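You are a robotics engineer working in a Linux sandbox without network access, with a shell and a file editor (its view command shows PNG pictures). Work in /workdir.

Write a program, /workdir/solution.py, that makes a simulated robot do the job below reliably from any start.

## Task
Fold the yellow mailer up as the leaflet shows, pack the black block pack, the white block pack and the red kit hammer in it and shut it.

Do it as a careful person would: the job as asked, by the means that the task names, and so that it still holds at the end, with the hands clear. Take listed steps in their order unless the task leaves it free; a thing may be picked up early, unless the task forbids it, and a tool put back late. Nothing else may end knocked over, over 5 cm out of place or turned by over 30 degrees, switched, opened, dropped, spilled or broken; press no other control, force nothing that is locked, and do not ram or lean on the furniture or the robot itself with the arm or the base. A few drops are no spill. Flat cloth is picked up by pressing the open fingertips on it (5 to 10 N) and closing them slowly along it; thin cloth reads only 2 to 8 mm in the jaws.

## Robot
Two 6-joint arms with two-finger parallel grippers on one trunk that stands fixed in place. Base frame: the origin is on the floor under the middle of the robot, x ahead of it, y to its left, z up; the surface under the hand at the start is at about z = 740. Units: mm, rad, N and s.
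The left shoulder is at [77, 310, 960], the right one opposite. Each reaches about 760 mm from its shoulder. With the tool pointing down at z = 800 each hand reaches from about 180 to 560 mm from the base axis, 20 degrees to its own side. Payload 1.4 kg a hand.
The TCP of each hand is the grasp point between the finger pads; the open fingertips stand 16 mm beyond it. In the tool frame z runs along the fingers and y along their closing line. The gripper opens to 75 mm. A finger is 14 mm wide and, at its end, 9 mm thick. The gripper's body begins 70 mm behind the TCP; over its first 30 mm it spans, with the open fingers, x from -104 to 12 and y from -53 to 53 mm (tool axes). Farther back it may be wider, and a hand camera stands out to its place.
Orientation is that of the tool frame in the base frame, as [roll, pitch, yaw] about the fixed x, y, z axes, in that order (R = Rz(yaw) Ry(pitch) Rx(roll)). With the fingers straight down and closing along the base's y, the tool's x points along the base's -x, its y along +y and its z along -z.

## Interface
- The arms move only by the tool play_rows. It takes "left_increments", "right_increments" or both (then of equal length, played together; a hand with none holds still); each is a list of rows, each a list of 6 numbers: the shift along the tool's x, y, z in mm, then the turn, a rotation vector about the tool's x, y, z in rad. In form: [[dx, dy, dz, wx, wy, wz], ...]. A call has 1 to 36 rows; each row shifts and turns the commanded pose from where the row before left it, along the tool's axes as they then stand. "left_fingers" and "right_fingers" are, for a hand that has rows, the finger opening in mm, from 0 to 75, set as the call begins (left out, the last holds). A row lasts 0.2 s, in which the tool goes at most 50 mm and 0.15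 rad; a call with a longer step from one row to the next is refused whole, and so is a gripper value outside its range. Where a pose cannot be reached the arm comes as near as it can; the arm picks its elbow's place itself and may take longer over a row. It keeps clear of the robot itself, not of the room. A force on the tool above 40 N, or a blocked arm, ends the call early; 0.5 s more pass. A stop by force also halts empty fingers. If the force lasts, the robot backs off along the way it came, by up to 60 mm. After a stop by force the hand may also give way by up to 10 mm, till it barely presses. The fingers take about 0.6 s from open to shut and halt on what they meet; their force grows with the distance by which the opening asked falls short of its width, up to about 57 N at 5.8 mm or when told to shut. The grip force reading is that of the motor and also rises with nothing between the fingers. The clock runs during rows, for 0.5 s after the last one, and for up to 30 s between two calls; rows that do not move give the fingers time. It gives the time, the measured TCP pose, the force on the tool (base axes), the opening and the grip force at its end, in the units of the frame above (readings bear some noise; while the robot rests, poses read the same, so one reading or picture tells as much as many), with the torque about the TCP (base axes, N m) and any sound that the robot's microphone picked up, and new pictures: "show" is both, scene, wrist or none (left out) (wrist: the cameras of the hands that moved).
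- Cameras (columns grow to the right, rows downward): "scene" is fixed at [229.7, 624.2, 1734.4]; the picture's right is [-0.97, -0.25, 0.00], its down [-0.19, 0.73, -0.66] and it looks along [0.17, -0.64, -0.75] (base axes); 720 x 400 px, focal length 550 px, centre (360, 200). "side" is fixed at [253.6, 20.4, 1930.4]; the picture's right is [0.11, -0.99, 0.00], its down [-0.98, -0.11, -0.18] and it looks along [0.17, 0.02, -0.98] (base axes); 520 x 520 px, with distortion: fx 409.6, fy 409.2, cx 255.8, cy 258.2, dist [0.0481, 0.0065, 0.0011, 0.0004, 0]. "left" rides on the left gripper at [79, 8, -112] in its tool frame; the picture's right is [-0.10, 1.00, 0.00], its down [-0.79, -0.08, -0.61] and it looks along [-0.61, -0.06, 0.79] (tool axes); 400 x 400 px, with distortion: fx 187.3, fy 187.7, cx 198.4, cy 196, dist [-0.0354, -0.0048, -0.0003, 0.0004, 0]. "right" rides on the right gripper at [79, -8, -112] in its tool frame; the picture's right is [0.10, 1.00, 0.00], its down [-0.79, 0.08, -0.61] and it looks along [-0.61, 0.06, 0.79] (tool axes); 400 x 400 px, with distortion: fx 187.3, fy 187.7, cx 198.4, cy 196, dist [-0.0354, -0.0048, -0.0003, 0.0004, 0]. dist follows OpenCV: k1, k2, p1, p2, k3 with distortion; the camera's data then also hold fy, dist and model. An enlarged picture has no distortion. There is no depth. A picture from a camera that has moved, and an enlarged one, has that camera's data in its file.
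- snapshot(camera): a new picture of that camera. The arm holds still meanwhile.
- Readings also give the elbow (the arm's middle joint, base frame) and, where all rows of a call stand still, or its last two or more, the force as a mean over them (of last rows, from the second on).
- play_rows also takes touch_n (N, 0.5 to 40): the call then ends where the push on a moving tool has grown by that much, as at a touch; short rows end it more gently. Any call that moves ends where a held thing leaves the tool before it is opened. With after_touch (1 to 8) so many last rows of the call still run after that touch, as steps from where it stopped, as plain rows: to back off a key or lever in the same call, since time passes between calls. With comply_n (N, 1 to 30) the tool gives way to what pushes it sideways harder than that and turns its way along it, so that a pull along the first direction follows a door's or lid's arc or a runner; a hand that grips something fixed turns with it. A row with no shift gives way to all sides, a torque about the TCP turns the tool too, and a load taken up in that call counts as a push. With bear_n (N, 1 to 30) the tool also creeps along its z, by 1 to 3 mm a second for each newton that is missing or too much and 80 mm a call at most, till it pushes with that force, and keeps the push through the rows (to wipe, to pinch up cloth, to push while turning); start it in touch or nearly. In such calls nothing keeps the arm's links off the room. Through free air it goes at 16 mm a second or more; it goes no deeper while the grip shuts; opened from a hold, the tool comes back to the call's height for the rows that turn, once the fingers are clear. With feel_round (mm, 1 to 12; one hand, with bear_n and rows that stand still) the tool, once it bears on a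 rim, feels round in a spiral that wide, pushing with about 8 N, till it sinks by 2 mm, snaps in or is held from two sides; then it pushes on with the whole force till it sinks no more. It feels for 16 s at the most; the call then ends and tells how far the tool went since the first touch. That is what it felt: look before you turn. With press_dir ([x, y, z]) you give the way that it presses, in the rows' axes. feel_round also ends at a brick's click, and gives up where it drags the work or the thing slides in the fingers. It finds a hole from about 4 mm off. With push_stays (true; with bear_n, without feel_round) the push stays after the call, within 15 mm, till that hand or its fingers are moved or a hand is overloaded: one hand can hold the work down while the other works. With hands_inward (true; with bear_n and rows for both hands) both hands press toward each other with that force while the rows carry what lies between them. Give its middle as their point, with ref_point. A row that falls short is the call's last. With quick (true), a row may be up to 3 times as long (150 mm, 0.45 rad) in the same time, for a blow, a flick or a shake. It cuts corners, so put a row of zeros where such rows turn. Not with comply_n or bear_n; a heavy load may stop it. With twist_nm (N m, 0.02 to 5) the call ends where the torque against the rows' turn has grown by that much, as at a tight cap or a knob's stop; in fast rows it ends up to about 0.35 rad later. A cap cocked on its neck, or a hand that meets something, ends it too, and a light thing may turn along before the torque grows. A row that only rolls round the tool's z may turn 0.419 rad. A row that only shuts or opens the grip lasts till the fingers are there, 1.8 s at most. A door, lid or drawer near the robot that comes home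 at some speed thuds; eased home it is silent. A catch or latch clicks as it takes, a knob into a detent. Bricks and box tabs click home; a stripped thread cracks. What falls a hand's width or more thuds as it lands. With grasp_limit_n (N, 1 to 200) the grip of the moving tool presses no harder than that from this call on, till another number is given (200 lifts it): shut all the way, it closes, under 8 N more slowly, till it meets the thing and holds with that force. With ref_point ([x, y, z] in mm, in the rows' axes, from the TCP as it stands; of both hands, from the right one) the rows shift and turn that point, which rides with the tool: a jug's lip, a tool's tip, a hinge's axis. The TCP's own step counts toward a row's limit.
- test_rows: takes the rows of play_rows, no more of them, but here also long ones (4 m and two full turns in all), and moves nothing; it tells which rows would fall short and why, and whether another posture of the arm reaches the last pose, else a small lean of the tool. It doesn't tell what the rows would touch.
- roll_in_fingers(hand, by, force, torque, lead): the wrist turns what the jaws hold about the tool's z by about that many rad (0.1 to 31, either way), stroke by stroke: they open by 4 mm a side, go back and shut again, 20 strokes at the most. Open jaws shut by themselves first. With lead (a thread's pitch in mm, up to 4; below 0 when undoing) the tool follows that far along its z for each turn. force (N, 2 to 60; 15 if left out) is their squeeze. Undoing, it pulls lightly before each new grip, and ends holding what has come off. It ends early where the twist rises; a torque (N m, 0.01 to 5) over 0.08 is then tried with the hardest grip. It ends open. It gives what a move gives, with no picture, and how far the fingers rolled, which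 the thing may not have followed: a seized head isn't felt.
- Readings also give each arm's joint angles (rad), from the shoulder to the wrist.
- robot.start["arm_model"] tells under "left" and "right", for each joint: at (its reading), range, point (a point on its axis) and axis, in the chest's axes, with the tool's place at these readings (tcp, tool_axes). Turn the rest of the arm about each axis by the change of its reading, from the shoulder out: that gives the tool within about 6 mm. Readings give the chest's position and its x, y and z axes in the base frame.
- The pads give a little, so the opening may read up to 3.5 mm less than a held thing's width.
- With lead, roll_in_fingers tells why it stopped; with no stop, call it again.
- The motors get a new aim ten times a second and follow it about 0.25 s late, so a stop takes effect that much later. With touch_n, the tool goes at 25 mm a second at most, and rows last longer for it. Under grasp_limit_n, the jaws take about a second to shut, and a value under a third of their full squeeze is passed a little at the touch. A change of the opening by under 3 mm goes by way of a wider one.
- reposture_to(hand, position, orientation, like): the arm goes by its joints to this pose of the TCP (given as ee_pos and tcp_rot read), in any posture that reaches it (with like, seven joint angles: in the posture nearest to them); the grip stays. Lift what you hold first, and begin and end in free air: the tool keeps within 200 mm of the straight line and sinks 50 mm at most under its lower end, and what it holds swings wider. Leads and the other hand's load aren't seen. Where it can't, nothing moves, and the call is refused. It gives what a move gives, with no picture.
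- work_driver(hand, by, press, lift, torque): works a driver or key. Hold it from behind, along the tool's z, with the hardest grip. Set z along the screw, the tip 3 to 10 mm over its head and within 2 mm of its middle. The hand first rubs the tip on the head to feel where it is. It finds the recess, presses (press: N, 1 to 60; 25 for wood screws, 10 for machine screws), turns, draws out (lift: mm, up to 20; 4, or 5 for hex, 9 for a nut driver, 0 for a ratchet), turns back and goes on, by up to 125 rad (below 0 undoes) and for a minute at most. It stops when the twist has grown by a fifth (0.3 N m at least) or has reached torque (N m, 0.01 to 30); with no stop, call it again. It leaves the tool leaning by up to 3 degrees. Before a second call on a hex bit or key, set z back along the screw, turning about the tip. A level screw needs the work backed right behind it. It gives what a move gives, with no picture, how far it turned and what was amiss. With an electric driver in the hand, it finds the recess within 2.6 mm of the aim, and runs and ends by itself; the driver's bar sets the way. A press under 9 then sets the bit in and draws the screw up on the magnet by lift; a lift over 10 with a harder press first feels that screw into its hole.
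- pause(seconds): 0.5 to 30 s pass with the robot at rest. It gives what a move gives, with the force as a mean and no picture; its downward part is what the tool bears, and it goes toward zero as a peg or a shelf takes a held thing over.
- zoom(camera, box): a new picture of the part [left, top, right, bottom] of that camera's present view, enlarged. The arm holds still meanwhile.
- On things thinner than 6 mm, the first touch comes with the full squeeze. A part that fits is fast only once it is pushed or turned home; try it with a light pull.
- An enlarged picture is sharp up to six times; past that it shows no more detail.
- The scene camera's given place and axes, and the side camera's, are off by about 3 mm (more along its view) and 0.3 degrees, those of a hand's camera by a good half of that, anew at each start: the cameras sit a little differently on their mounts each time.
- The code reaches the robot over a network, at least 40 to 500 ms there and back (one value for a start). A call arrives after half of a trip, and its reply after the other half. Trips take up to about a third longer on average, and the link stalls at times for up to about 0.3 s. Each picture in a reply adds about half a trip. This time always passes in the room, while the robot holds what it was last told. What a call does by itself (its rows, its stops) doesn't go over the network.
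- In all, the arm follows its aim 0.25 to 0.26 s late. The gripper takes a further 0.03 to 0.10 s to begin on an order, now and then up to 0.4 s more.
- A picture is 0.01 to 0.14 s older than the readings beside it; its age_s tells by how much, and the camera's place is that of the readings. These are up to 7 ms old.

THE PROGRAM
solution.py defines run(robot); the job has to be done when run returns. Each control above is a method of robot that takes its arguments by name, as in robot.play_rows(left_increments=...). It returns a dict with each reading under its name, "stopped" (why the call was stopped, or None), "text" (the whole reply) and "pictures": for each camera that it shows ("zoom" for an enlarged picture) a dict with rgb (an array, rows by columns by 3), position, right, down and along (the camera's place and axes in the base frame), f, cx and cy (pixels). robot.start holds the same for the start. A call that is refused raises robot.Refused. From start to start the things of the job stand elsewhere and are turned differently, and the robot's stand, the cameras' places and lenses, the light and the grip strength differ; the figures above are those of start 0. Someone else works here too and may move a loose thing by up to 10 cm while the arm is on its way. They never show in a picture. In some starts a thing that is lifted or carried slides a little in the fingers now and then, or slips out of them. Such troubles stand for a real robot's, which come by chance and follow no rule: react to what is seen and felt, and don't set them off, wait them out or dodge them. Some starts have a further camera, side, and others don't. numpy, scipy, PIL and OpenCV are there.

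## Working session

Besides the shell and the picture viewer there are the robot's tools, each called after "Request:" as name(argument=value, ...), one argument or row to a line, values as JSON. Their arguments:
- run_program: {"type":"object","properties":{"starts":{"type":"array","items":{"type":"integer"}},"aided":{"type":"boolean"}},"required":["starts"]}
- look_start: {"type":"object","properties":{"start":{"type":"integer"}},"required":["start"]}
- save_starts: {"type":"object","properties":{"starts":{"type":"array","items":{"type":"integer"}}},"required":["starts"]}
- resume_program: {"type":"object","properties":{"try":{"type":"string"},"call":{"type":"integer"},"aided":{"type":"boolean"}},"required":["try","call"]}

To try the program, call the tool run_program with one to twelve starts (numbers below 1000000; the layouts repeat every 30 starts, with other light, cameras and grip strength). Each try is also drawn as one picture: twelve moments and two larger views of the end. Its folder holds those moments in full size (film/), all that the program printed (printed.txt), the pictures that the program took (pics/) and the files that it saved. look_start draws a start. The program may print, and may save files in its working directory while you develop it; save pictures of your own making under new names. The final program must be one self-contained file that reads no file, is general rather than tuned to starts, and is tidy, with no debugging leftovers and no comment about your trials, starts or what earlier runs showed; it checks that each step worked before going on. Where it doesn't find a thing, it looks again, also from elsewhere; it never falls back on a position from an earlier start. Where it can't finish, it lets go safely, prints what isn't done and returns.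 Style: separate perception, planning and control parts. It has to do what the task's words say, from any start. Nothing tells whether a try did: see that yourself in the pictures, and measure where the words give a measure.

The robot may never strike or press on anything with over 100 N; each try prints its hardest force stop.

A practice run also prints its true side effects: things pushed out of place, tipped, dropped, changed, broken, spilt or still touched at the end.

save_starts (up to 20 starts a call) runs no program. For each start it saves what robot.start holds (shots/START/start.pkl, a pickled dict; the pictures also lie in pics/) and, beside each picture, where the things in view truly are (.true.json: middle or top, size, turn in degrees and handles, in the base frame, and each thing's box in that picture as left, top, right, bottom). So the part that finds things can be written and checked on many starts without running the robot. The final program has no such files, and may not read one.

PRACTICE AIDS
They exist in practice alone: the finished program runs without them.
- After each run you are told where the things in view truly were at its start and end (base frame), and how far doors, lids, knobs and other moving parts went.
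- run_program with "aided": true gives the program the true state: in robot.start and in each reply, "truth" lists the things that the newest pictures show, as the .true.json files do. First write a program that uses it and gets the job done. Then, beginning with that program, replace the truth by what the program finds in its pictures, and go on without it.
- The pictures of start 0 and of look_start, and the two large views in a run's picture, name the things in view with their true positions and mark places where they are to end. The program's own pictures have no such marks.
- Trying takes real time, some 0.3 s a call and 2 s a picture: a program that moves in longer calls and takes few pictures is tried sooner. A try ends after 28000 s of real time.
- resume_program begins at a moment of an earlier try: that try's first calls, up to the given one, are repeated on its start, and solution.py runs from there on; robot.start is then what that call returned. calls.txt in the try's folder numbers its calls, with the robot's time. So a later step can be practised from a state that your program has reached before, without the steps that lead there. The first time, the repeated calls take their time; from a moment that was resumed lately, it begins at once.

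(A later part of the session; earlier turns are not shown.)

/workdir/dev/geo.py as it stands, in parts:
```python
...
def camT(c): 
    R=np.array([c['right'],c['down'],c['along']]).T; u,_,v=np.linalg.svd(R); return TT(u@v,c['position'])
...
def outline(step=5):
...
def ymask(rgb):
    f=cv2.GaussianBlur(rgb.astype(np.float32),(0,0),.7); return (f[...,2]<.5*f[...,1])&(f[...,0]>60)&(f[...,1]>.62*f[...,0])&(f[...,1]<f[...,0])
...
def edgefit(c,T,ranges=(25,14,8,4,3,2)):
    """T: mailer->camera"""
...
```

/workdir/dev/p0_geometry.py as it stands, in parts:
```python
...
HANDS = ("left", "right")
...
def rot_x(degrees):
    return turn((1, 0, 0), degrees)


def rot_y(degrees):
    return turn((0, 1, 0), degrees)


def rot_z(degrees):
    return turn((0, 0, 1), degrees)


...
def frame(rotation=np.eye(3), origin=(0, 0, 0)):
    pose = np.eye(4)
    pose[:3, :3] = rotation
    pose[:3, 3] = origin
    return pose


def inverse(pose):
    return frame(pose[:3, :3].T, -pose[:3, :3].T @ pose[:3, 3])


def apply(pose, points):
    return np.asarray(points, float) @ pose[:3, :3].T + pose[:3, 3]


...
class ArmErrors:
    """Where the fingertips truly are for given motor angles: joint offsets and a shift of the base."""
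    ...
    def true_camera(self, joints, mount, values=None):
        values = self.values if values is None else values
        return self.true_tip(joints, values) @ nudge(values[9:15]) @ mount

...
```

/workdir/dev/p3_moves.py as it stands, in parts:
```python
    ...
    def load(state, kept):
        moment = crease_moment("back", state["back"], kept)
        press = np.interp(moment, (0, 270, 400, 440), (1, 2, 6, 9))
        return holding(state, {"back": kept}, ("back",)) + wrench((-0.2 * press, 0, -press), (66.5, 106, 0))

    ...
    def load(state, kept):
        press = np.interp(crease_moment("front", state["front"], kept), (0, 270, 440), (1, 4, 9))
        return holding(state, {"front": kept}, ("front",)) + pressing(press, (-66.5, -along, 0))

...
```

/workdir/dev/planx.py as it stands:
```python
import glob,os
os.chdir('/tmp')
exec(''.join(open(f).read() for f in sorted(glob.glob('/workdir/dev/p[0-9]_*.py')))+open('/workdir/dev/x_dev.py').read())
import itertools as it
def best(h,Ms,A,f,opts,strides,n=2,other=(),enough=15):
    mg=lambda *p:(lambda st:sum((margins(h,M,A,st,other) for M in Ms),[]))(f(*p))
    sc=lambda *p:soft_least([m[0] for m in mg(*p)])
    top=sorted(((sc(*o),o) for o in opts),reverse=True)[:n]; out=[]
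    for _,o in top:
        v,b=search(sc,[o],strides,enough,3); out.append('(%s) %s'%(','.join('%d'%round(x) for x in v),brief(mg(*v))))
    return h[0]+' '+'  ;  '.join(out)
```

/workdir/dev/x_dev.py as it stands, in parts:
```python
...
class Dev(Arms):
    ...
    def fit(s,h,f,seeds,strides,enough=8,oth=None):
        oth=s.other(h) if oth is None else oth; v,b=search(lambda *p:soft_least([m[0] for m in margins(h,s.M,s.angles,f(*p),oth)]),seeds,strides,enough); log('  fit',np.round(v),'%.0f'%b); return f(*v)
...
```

```bash
cd /workdir; cat > /tmp/b.py <<'E'
exec(open('/workdir/dev/planx.py').read())
P,N=geo.outline()
for run in ('085_start0','085_start3'):
  V=pickle.load(open(f'/workdir/runs/{run}/views.pkl','rb')); out=[]
  for h in HANDS:
    vs=[v for v in V if v['h']==h]; mx=np.max([v['c']['rgb'].max(2) for v in vs],0); mask=cv2.dilate((mx<125).astype(np.uint8),np.ones((9,9)))>0
    E=ArmErrors(h); views=[]
    for i,v in enumerate(vs):
      c=v['c']; c['self']=mask; mount=inverse(v['tip'])@geo.camT(c); T0=inverse(E.true_camera(v['q'],mount))@v['M']
      Mk=cv2.GaussianBlur(geo.ymask(c['rgb']).astype(np.float32),(0,0),2); best=None; rr=range(-9,10) if len(views)<5 else range(-3,4)
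      for a in rr:
        for b in rr:
          for g in (-3,0,3):
            T=frame(rot_x(a)@rot_y(b)@rot_z(g))@T0; ii=geo.pix(c,apply(T,P-N*5));o=geo.pix(c,apply(T,P+N*5))
            sc=(map_coordinates(Mk,ii.T[::-1],order=1,mode='constant')-map_coordinates(Mk,o.T[::-1],order=1,mode='constant')).sum()
            if best is None or sc>best[0]: best=(sc,T)
      T,res,ok,uv=geo.edgefit(c,best[1],(12,8,6,4,3,2,2))
      views.append((v['q'],mount,v['M']@inverse(T))); e=E.fit(views[-12:])
      out.append(dict(h=h,q=v['q'],cmd=v['cmd'],mount=mount,seen=views[-1][2],n=ok.sum(),res=np.median(abs(res))))
    e=E.fit(views); print(run,h,E.values,'\n err',np.round(e,1),'\n n',[o['n'] for o in out[-len(vs):]],np.median([o['res'] for o in out]))
  pickle.dump(out,open(f'/tmp/{run}.pkl','wb'))
E
time python3 /tmp/b.py
```

```text
085_start0 left [  0.3   1.1  -0.1  -2.5  -0.3  -2.1 -10.7   0.4   4.4   0.4  -0.4  -1.5   0.    0.    0. ] 
 err [0.9 3.1 3.1 2.9 2.1 2.3 2.5 3.  1.2 1.7 2.7 2.  1.9 1.6 1.7 1.8 2.8 1.2 3.6 1.5 1.7 1.7 2.4 1.8 1.4 1.  4.6 4.  1.  1.1 2.8 4.  1.3 0.6 1.9 1.  2.  1.3 2.5 0.8 1.8 3.6] 
 n [np.int64(162), np.int64(202), np.int64(175), np.int64(256), np.int64(203), np.int64(254), np.int64(239), np.int64(295), np.int64(321), np.int64(296), np.int64(234), np.int64(174), np.int64(238), np.int64(236), np.int64(183), np.int64(189), np.int64(271), np.int64(185), np.int64(198), np.int64(316), np.int64(183), np.int64(224), np.int64(249), np.int64(253), np.int64(300), np.int64(208), np.int64(236), np.int64(219), np.int64(160), np.int64(140), np.int64(208), np.int64(269), np.int64(211), np.int64(245), np.int64(199), np.int64(295), np.int64(253), np.int64(251), np.int64(303), np.int64(193), np.int64(241), np.int64(263)] 0.14668866131492952
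085_start0 right [ 0.1 -0.4  1.  -0.2 -0.3  4.4  3.1  0.8  0.9 -0.8  1.3 -2.3 -0.1 -0.1 -0. ] 
 err [1.8 0.6 1.6 1.9 1.2 0.6 2.2 3.2 1.  1.7 0.6 1.2 1.7 0.6 0.9 0.9 2.2 0.9 0.9 1.9 1.  0.9 1.4 2.  1.5 1.  2.9 1.7 1.7 1.4 2.1 2.1 1.1 2.8 0.7 0.7 0.7 1.9 1.5 1.6 1.6 2.1] 
 n [np.int64(299), np.int64(236), np.int64(224), np.int64(163), np.int64(240), np.int64(225), np.int64(209), np.int64(213), np.int64(215), np.int64(246), np.int64(257), np.int64(163), np.int64(280), np.int64(262), np.int64(263), np.int64(309), np.int64(325), np.int64(249), np.int64(185), np.int64(189), np.int64(328), np.int64(300), np.int64(211), np.int64(171), np.int64(220), np.int64(301), np.int64(263), np.int64(226), np.int64(252), np.int64(230), np.int64(152), np.int64(224), np.int64(331), np.int64(157), np.int64(160), np.int64(235), np.int64(162), np.int64(147), np.int64(238), np.int64(172), np.int64(244), np.int64(211)] 0.13744972824474805
085_start3 left [-0.7  0.1 -0.1  1.3  1.3  4.2  8.   2.7 -2.   2.3  3.6 -4.5 -0.1 -0.2 -0.1] 
 err [1.  1.5 2.6 1.7 3.3 1.5 1.3 0.7 0.6 1.5 1.4 1.7 2.1 1.5 1.3 1.1 2.7 0.7 0.8 1.5 1.2 1.6 1.2 1.3 1.3 1.2 0.6 0.9 1.7 1.4 3.9 2.8 1.1 2.2 0.9 0.9 3.7 2.  1.3 3.9 2.  1.6] 
 n [np.int64(221), np.int64(226), np.int64(296), np.int64(303), np.int64(264), np.int64(182), np.int64(242), np.int64(164), np.int64(228), np.int64(150), np.int64(206), np.int64(167), np.int64(177), np.int64(308), np.int64(258), np.int64(193), np.int64(222), np.int64(192), np.int64(168), np.int64(157), np.int64(218), np.int64(184), np.int64(202), np.int64(226), np.int64(235), np.int64(301), np.int64(274), np.int64(291), np.int64(248), np.int64(198), np.int64(143), np.int64(285), np.int64(169), np.int64(213), np.int64(199), np.int64(203), np.int64(230), np.int64(208), np.int64(213), np.int64(230), np.int64(151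), np.int64(167)] 0.1544244306698359
085_start3 right [-0.6 -0.1  0.1  2.8  0.6  2.4 10.5  3.9 -3.3  0.5 -0.3 -5.1 -0.2 -0.1 -0. ] 
 err [1.7 1.2 1.  1.7 1.5 1.4 1.4 1.4 1.1 1.3 2.1 1.8 1.7 0.6 1.  1.1 0.7 1.7 1.4 0.9 1.7 1.4 1.2 0.3 1.7 1.1 1.6 1.3 1.7 0.8 1.9 1.1 2.2 1.5 1.4 2.2 0.9 1.  2.9 0.9 2.9 1.9] 
 n [np.int64(267), np.int64(256), np.int64(232), np.int64(298), np.int64(218), np.int64(212), np.int64(194), np.int64(246), np.int64(191), np.int64(179), np.int64(227), np.int64(194), np.int64(220), np.int64(250), np.int64(284), np.int64(226), np.int64(222), np.int64(237), np.int64(280), np.int64(229), np.int64(202), np.int64(169), np.int64(166), np.int64(287), np.int64(206), np.int64(194), np.int64(170), np.int64(262), np.int64(193), np.int64(205), np.int64(244), np.int64(237), np.int64(191), np.int64(223), np.int64(309), np.int64(158), np.int64(241), np.int64(218), np.int64(175), np.int64(217), np.int64(147), np.int64(208)] 0.15244164291569015
real	2m26.800s
user	2m20.721s
sys	0m0.569s
```

```bash
cd /workdir; ls; ls dev; wc -l dev/*.py
```

```text
dev
pics
runs
shots
solution.py
start0
__pycache__
base0.py
calib1.pkl
calib1.py
calib2.py
calib3.py
cam.py
geo.py
mk.sh
mont.py
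p0_geometry.py
p1_card.py
p2_room.py
p3_moves.py
p4_arms.py
planx.py
show.sh
x_dev.py
x_exp.py
   26 dev/base0.py
   32 dev/calib1.py
   24 dev/calib2.py
   23 dev/calib3.py
   23 dev/cam.py
   74 dev/geo.py
   13 dev/mont.py
  272 dev/p0_geometry.py
   86 dev/p1_card.py
  109 dev/p2_room.py
  439 dev/p3_moves.py
  103 dev/p4_arms.py
   11 dev/planx.py
  162 dev/x_dev.py
  152 dev/x_exp.py
 1549 total
```

```bash
cd /workdir; cat dev/p0_geometry.py dev/p1_card.py
```

```text
from functools import lru_cache

import cv2
import numpy as np
from scipy.ndimage import map_coordinates
from scipy.optimize import least_squares
from scipy.spatial.distance import cdist
from scipy.spatial.transform import Rotation

# ---------------------------------------------------------------- geometry

HANDS = ("left", "right")
SIGN = {"left": 1, "right": -1}
DOWN = np.diag([-1.0, 1.0, -1.0])
UP = np.array([0.0, 0.0, 1.0])


def unit(v):
    v = np.asarray(v, float)
    return v / np.linalg.norm(v)


def turn(axis, degrees):
    """Rotation matrix about an axis."""
    return cv2.Rodrigues(unit(axis) * np.radians(degrees))[0]


def rot_x(degrees):
    return turn((1, 0, 0), degrees)


def rot_y(degrees):
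    return turn((0, 1, 0), degrees)


def rot_z(degrees):
    return turn((0, 0, 1), degrees)


def rotvec(matrix):
    return Rotation.from_matrix(matrix[:3, :3]).as_rotvec()


def frame(rotation=np.eye(3), origin=(0, 0, 0)):
    pose = np.eye(4)
    pose[:3, :3] = rotation
    pose[:3, 3] = origin
    return pose


def inverse(pose):
    return frame(pose[:3, :3].T, -pose[:3, :3].T @ pose[:3, 3])


def apply(pose, points):
    return np.asarray(points, float) @ pose[:3, :3].T + pose[:3, 3]


def hinge(point, axis, degrees):
    """Rigid turn about a line."""
    rotation = turn(axis, degrees)
    return frame(rotation, np.asarray(point, float) - rotation @ point)


def nudge(values):
    """Small pose change from a shift (mm) and a rotation vector (degrees)."""
    return frame(cv2.Rodrigues(np.radians(np.array(values[3:6], float)))[0], values[:3])


def blend(a, b, share):
    step = cv2.Rodrigues(rotvec(a[:3, :3].T @ b[:3, :3]) * share)[0]
    return frame(a[:3, :3] @ step, a[:3, 3] + share * (b[:3, 3] - a[:3, 3]))


def gap(a, b):
    """Distance (mm) and angle (degrees) between two poses."""
    cosine = (np.trace(a[:3, :3].T @ b[:3, :3]) - 1) / 2
    return np.linalg.norm(a[:3, 3] - b[:3, 3]), np.degrees(np.arccos(np.clip(cosine, -1, 1)))


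def wrench(force=(0, 0, 0), point=(0, 0, 0), moment=(0, 0, 0)):
    """A force (N) at a point and a moment (N mm), as force and moment about the origin."""
    return np.r_[force, np.cross(point, force) + moment].astype(float)


def move_wrench(pose, load):
    return wrench(pose[:3, :3] @ load[:3], pose[:3, 3], pose[:3, :3] @ load[3:])


def pointing(z, x):
    """The rotation whose z axis is `z` and whose x axis is nearest to `x`."""
    z = unit(z)
    y = unit(np.cross(z, x))
    return np.array([np.cross(y, z), y, z]).T


def heading(pose):
    return np.degrees(np.arctan2(pose[1, 0], pose[0, 0]))


def sin(degrees):
    return np.sin(np.radians(degrees))


def cos(degrees):
    return np.cos(np.radians(degrees))


def wrap(degrees):
    return (degrees + 180) % 360 - 180


# ---------------------------------------------------------------- arm model

JOINT_POINTS = np.array([[60, 0, -41], [80, 0, 0], [80, 0, 264], [325, 0, 324], [364.5, 0, 250], [325, 0, 214.7]])
JOINT_AXES = np.array([[0, 0, 1], [0, 1, 0], [0, 1, 0], [0, 1, 0], [1, 0, 0], [0, 0, 1]], float)
JOINT_TWISTS = np.array([frame(np.cross(np.eye(3), axis), np.cross(point, axis)) - np.diag([0, 0, 0, 1])
                         for point, axis in zip(JOINT_POINTS, JOINT_AXES)])
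JOINT_LOW = np.array([-148, -88, -88, -178, -88, -118.0])
JOINT_HIGH = np.array([148, 118, 85, -2, 88, 118.0])
JOINT_STIFFNESS = np.array([80, 80, 80, 10, 10, 10.0])
TIP = frame(origin=(0, 0, 16))
TIP_AT_REST = frame(DOWN, (281, 0, 83.7)) @ TIP


def read_joints(reply, hand):
    """Joint angles in degrees, counted alike for both arms from the model's rest posture."""
    angles = np.degrees(reply[hand + "_joint angles"])[[0, 1, 3, 4, 5, 6]] - [0, 0, 90, 90, 90, 0]
    return angles * [-SIGN[hand], 1, 1, 1, SIGN[hand], SIGN[hand]]


def read_tip(reply, hand):
    """Pose of the fingertips' middle as the motors give it."""
    rotation = Rotation.from_euler("xyz", reply[hand + "_tcp_rot"]).as_matrix()
    return frame(rotation, reply[hand + "_ee_pos"]) @ TIP


def link_frames(hand, joints):
    """The pose of each link, for one set of joint angles or many."""
    pose, frames = frame(origin=(0, 300 * SIGN[hand], 960)), []
    for twist, angle in zip(JOINT_TWISTS, np.radians(joints).T):
        angle = angle[..., None, None]
        pose = pose @ (np.eye(4) + np.sin(angle) * twist + (1 - np.cos(angle)) * twist @ twist)
        frames.append(pose)
    return frames


def forward(hand, joints):
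    return link_frames(hand, joints)[-1] @ TIP_AT_REST


def joint_torques(hand, joints, load):
    """What each motor bears (N m) for a load: force (N) and its moment about the base's origin (N mm)."""
    frames = np.stack(link_frames(hand, joints), -3)[..., :3, :]
    axes = (frames[..., :3] @ JOINT_AXES[..., None])[..., 0]
    points = (frames[..., :3] @ JOINT_POINTS[..., None])[..., 0] + frames[..., 3]
    return (axes * (load[..., None, 3:] - np.cross(points, load[..., None, :3]))).sum(-1) / 1000


def joint_bends(hand, joints, load):
    """How far (degrees) each joint gives way under a load."""
    return np.degrees(joint_torques(hand, joints, load) / JOINT_STIFFNESS)


def compliance(hand, joints):
    """How far (mm) the fingertips give way for each newton on them, as a matrix."""
    levers = np.array([joint_torques(hand, joints, wrench(axis, forward(hand, joints)[:3, 3])) for axis in np.eye(3)])
    return 1000 * levers / JOINT_STIFFNESS @ levers.T


def solve_joints(hand, tip):
    """Closed-form joint angles for one or many fingertip poses, and the reach (mm) that the arm has to spare."""
    wrist = tip[..., :3, :] @ (-44, 0, -182.3, 1) - (60, 300 * SIGN[hand], 960)
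    base = np.arctan2(wrist[..., 1], wrist[..., 0])
    r = tip[..., :3, :3] @ DOWN
    c, s = np.cos(base)[..., None], np.sin(base)[..., None]
    ahead, aside = c * r[..., 0, :] + s * r[..., 1, :], c * r[..., 1, :] - s * r[..., 0, :]
    pitch = np.arctan2(ahead[..., 2], r[..., 2, 2])
    yaw = -np.arcsin(np.clip(aside[..., 2], -1, 1))
    roll = np.arctan2(aside[..., 0], aside[..., 1])
    out = np.hypot(wrist[..., 0], wrist[..., 1]) - 20 + 74 * np.sin(pitch)
    up = wrist[..., 2] + 74 * np.cos(pitch)
    upper, lower, span = 264.0, np.hypot(245, 60), np.hypot(out, up)
    bend = np.arccos(np.clip((span ** 2 - upper ** 2 - lower ** 2) / (2 * upper * lower), -1, 1))
    shoulder = np.arctan2(out, up) - np.arctan2(lower * np.sin(bend), upper + lower * np.cos(bend))
    elbow = bend - np.arctan2(245, 60)
    joints = np.degrees(np.stack([base, shoulder, elbow, pitch - shoulder - elbow, yaw, roll], -1))
    return joints, upper + lower - span


def reach_margin(hand, tip):
    """Room left to the nearest joint limit (degrees) or to the stretched arm (mm)."""
    joints, spare = solve_joints(hand, tip)
    return np.minimum(spare, np.minimum(joints - JOINT_LOW, JOINT_HIGH - joints).min(-1))


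class ArmErrors:
    """Where the fingertips truly are for given motor angles: joint offsets and a shift of the base."""

    def __init__(self, hand):
        self.hand = hand
        self.values = np.zeros(15)

    def true_tip(self, joints, values=None):
        values = self.values if values is None else values
        return frame(origin=values[6:9]) @ forward(self.hand, joints + values[:6])

    def true_camera(self, joints, mount, values=None):
        values = self.values if values is None else values
        return self.true_tip(joints, values) @ nudge(values[9:15]) @ mount

    def motor_joints(self, tip, load):
        """The joint angles to command so that the soft arm truly comes to `tip` and there puts on `load`."""
        joints, _ = solve_joints(self.hand, frame(origin=-self.values[6:9]) @ tip)
        return joints + joint_bends(self.hand, joints, load) - self.values[:6]

    def fit(self, views):
        """views: (joints, camera mount on the hand, camera pose measured against the blank)."""
        prior = np.r_[np.full(6, 2.5), np.full(3, 10.0), np.full(3, 1.2), np.full(3, 0.2)]

        def residuals(values):
            rows = []
            for joints, mount, seen in views:
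                error = inverse(self.true_camera(joints, mount, values) @ inverse(mount)) @ seen @ inverse(mount)
                rows += [*error[:3, 3], *(4 * np.degrees(rotvec(error)))]
            return np.r_[rows, values / prior]

        fit = least_squares(residuals, self.values, loss="soft_l1", f_scale=2.0)
        self.values = fit.x
        return np.linalg.norm(fit.fun[:-15].reshape(-1, 6)[:, :3], axis=1)


def _chain(a, b, count, radius):
    return [(*p, radius) for p in np.linspace(a, b, count)]


ARM_BALLS = {
    1: np.array(_chain((80, 0, 40), (80, 0, 264), 5, 45)),
    2: np.array(_chain((110, 0, 315), (325, 0, 324), 7, 40)),
    3: np.array(_chain((365, 0, 250), (405, 0, 250), 2, 36) + [(365, 0, 295, 34)]),
}
BODY_BALLS = np.array(
    _chain((-44, 0, -112), (-44, 0, -190), 4, 32)
    + [(x, y, -85, 16) for x in (-88, -60, -32, -4) for y in (-32, 0, 32)]
    + _chain((10, 0, -135), (65, 0, -135), 4, 9) + [(88, 0, -134, 19), (-86, 0, -108, 20)])
FINGER_BALLS = np.array(
    [(-3, 4, -2, 4.5), (3, 4, -2, 4.5), (-13, 5, -13, 5), (2, 5, -13, 5), (-23, 6, -24, 6), (-10, 6, -24, 6),
     (2, 6, -24, 6), (-35, 9, -39, 9), (-17, 9, -39, 9), (0, 9, -39, 9), (-52, 12, -59, 12), (-28, 12, -58, 12),
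     (-2, 12, -58, 12), (-72, 13, -71, 12), (-90, 13, -75, 12), (-45, 14, -76, 14), (-4, 14, -76, 14)], float)


def hand_balls(opening):
    """Spheres (x, y, z, radius) that cover a gripper, in the fingertips' frame."""
    finger = FINGER_BALLS + (0, opening / 2, 0, 0)
    return np.vstack([finger, finger * (1, -1, 1, 1), BODY_BALLS])


def moved_balls(pose, balls):
    middles = balls[..., :3] @ np.swapaxes(pose[..., :3, :3], -1, -2) + pose[..., None, :3, 3]
    return np.concatenate([middles, np.broadcast_to(balls[..., 3:], (*middles.shape[:-1], 1))], -1)


def arm_balls(hand, joints, opening):
    """Spheres that cover an arm, the fingers' first, for one set of joint angles or many."""
    frames = link_frames(hand, joints)
    parts = [(frames[-1] @ TIP_AT_REST, hand_balls(opening))] + [(frames[i], b) for i, b in ARM_BALLS.items()]
    return np.concatenate([moved_balls(pose, balls) for pose, balls in parts], -2)


def ball_gap(a, b):
    a, b = a.reshape(-1, 4), b.reshape(-1, 4)
    return (cdist(a[:, :3], b[:, :3]) - a[:, None, 3] - b[None, :, 3]).min()


# ---------------------------------------------------------------- the mailer's shape
# Mailer frame: origin on the table under the floor's middle, x toward the lid, y to the left.

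TABLE = 740.0
CARD = 2.8
SIDES = {"left": 1, "right": -1}


class Panel:
    """A flat piece of the blank. Its own frame sits on its crease: x points away from the crease, z is up."""

    def __init__(self, parent, crease, outward, outline):
        self.parent = parent
        along = np.array([*outward, 0.0])
        self.flat = frame(np.array([along, np.cross(UP, along), UP]).T, (*crease, CARD / 2))
        corners = apply(inverse(self.flat), [(*p, CARD / 2) for p in outline])
        edges = np.roll(corners, -1, 0) - corners
        self.corners = corners if np.cross(corners, edges)[:, 2].sum() > 0 else corners[::-1]
        edges = np.roll(self.corners, -1, 0) - self.corners
        self.normals = np.cross(edges, UP) / np.linalg.norm(edges, axis=1)[:, None]
        self.offsets = (self.normals * self.corners).sum(1)
        self.length = self.corners[:, 0].max()
        self.stiffness = 0.0274 * np.ptp(self.corners[abs(self.corners[:, 0]) < 1, 1]) if parent else 0

    def distance(self, points):
        """Distance from the card's surface of points given in the panel's frame."""
        outside = np.maximum((points @ self.normals.T - self.offsets).max(-1), 0)
        return np.hypot(outside, np.maximum(abs(points[..., 2]) - CARD / 2, 0))


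def _panels():
    def both(half):
        return half + [(u, -v) for u, v in half[::-1]]

    panels = {
        "floor": Panel(None, (0, 0), (1, 0), both([(-66.5, 108), (66.5, 108)])),
        "front": Panel("floor", (-66.5, 0), (-1, 0), both([(-66.5, 106), (-137.7, 106)])),
        "back": Panel("floor", (66.5, 0), (1, 0), both([(66.5, 105.5), (137.5, 105.5)])),
        "lid": Panel("back", (137.5, 0), (1, 0), both([(137.5, 98), (267.3, 98)])),
        "tuck": Panel("lid", (267.3, 0), (1, 0),
                      both([(267.3, 92.7), (310, 92.7), (319, 91), (326, 86), (330.7, 79), (332.5, 70)])),
    }
    ear = [(135.5, 106), (133, 143), (119.5, 167.5), (74, 167.5), (69.7, 163.5), (69.7, 106)]
    wing = [(142, 98), (142, 104), (144.5, 113), (152.5, 128), (171, 145), (194.5, 159), (239, 159), (260, 98)]
    for side, s in SIDES.items():
        def add(name, parent, crease, outline):
            panels[f"{side} {name}"] = Panel(parent, (crease[0], s * crease[1]), (0, s), [(u, s * v) for u, v in outline])

        add("front ear", "front", (-66.5, 106), [(-u, v) for u, v in ear])
        add("back ear", "back", (66.5, 106), ear)
        add("wing", "lid", (137.5, 98), wing)
        add("outer", "floor", (0, 108), [(-68.2, 108), (-68.2, 180.2), (68.2, 180.2), (68.2, 108)])
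        add("top", f"{side} outer", (0, 180.2), [(-64, 180.2), (-64, 186), (64, 186), (64, 180.2)])
        add("inner", f"{side} top", (0, 186), [(-64, 186), (-61, 255.3), (61, 255.3), (64, 186)])
    return panels


PANELS = _panels()


@lru_cache(4000)
def _crease_frames(angles):
    frames = {}
    for (name, panel), angle in zip(PANELS.items(), angles):
        base = frames[panel.parent] @ inverse(PANELS[panel.parent].flat) if panel.parent else np.eye(4)
        c, s = cos(angle), sin(angle)
        frames[name] = base @ panel.flat @ frame([[c, 0, -s], [0, 1, 0], [s, 0, c]])
    return frames


def crease_frames(angles):
    """Every panel's frame in the mailer frame, for crease angles in degrees (flat where none is given)."""
    return _crease_frames(tuple(angles.get(name, 0) for name in PANELS))


def set_angle(most):
    """The angle that a crease keeps after it was folded this far."""
    return max(0.0, 0.557 * most - 7)


def crease_moment(name, angle, kept=0.0):
    """The moment (N mm) that holds a crease at this angle, if it has kept the angle `kept` so far."""
    elastic = max(12.6, 7 + 0.443 * abs(angle))
    return PANELS[name].stiffness * np.clip(angle - kept, -elastic, elastic)
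```

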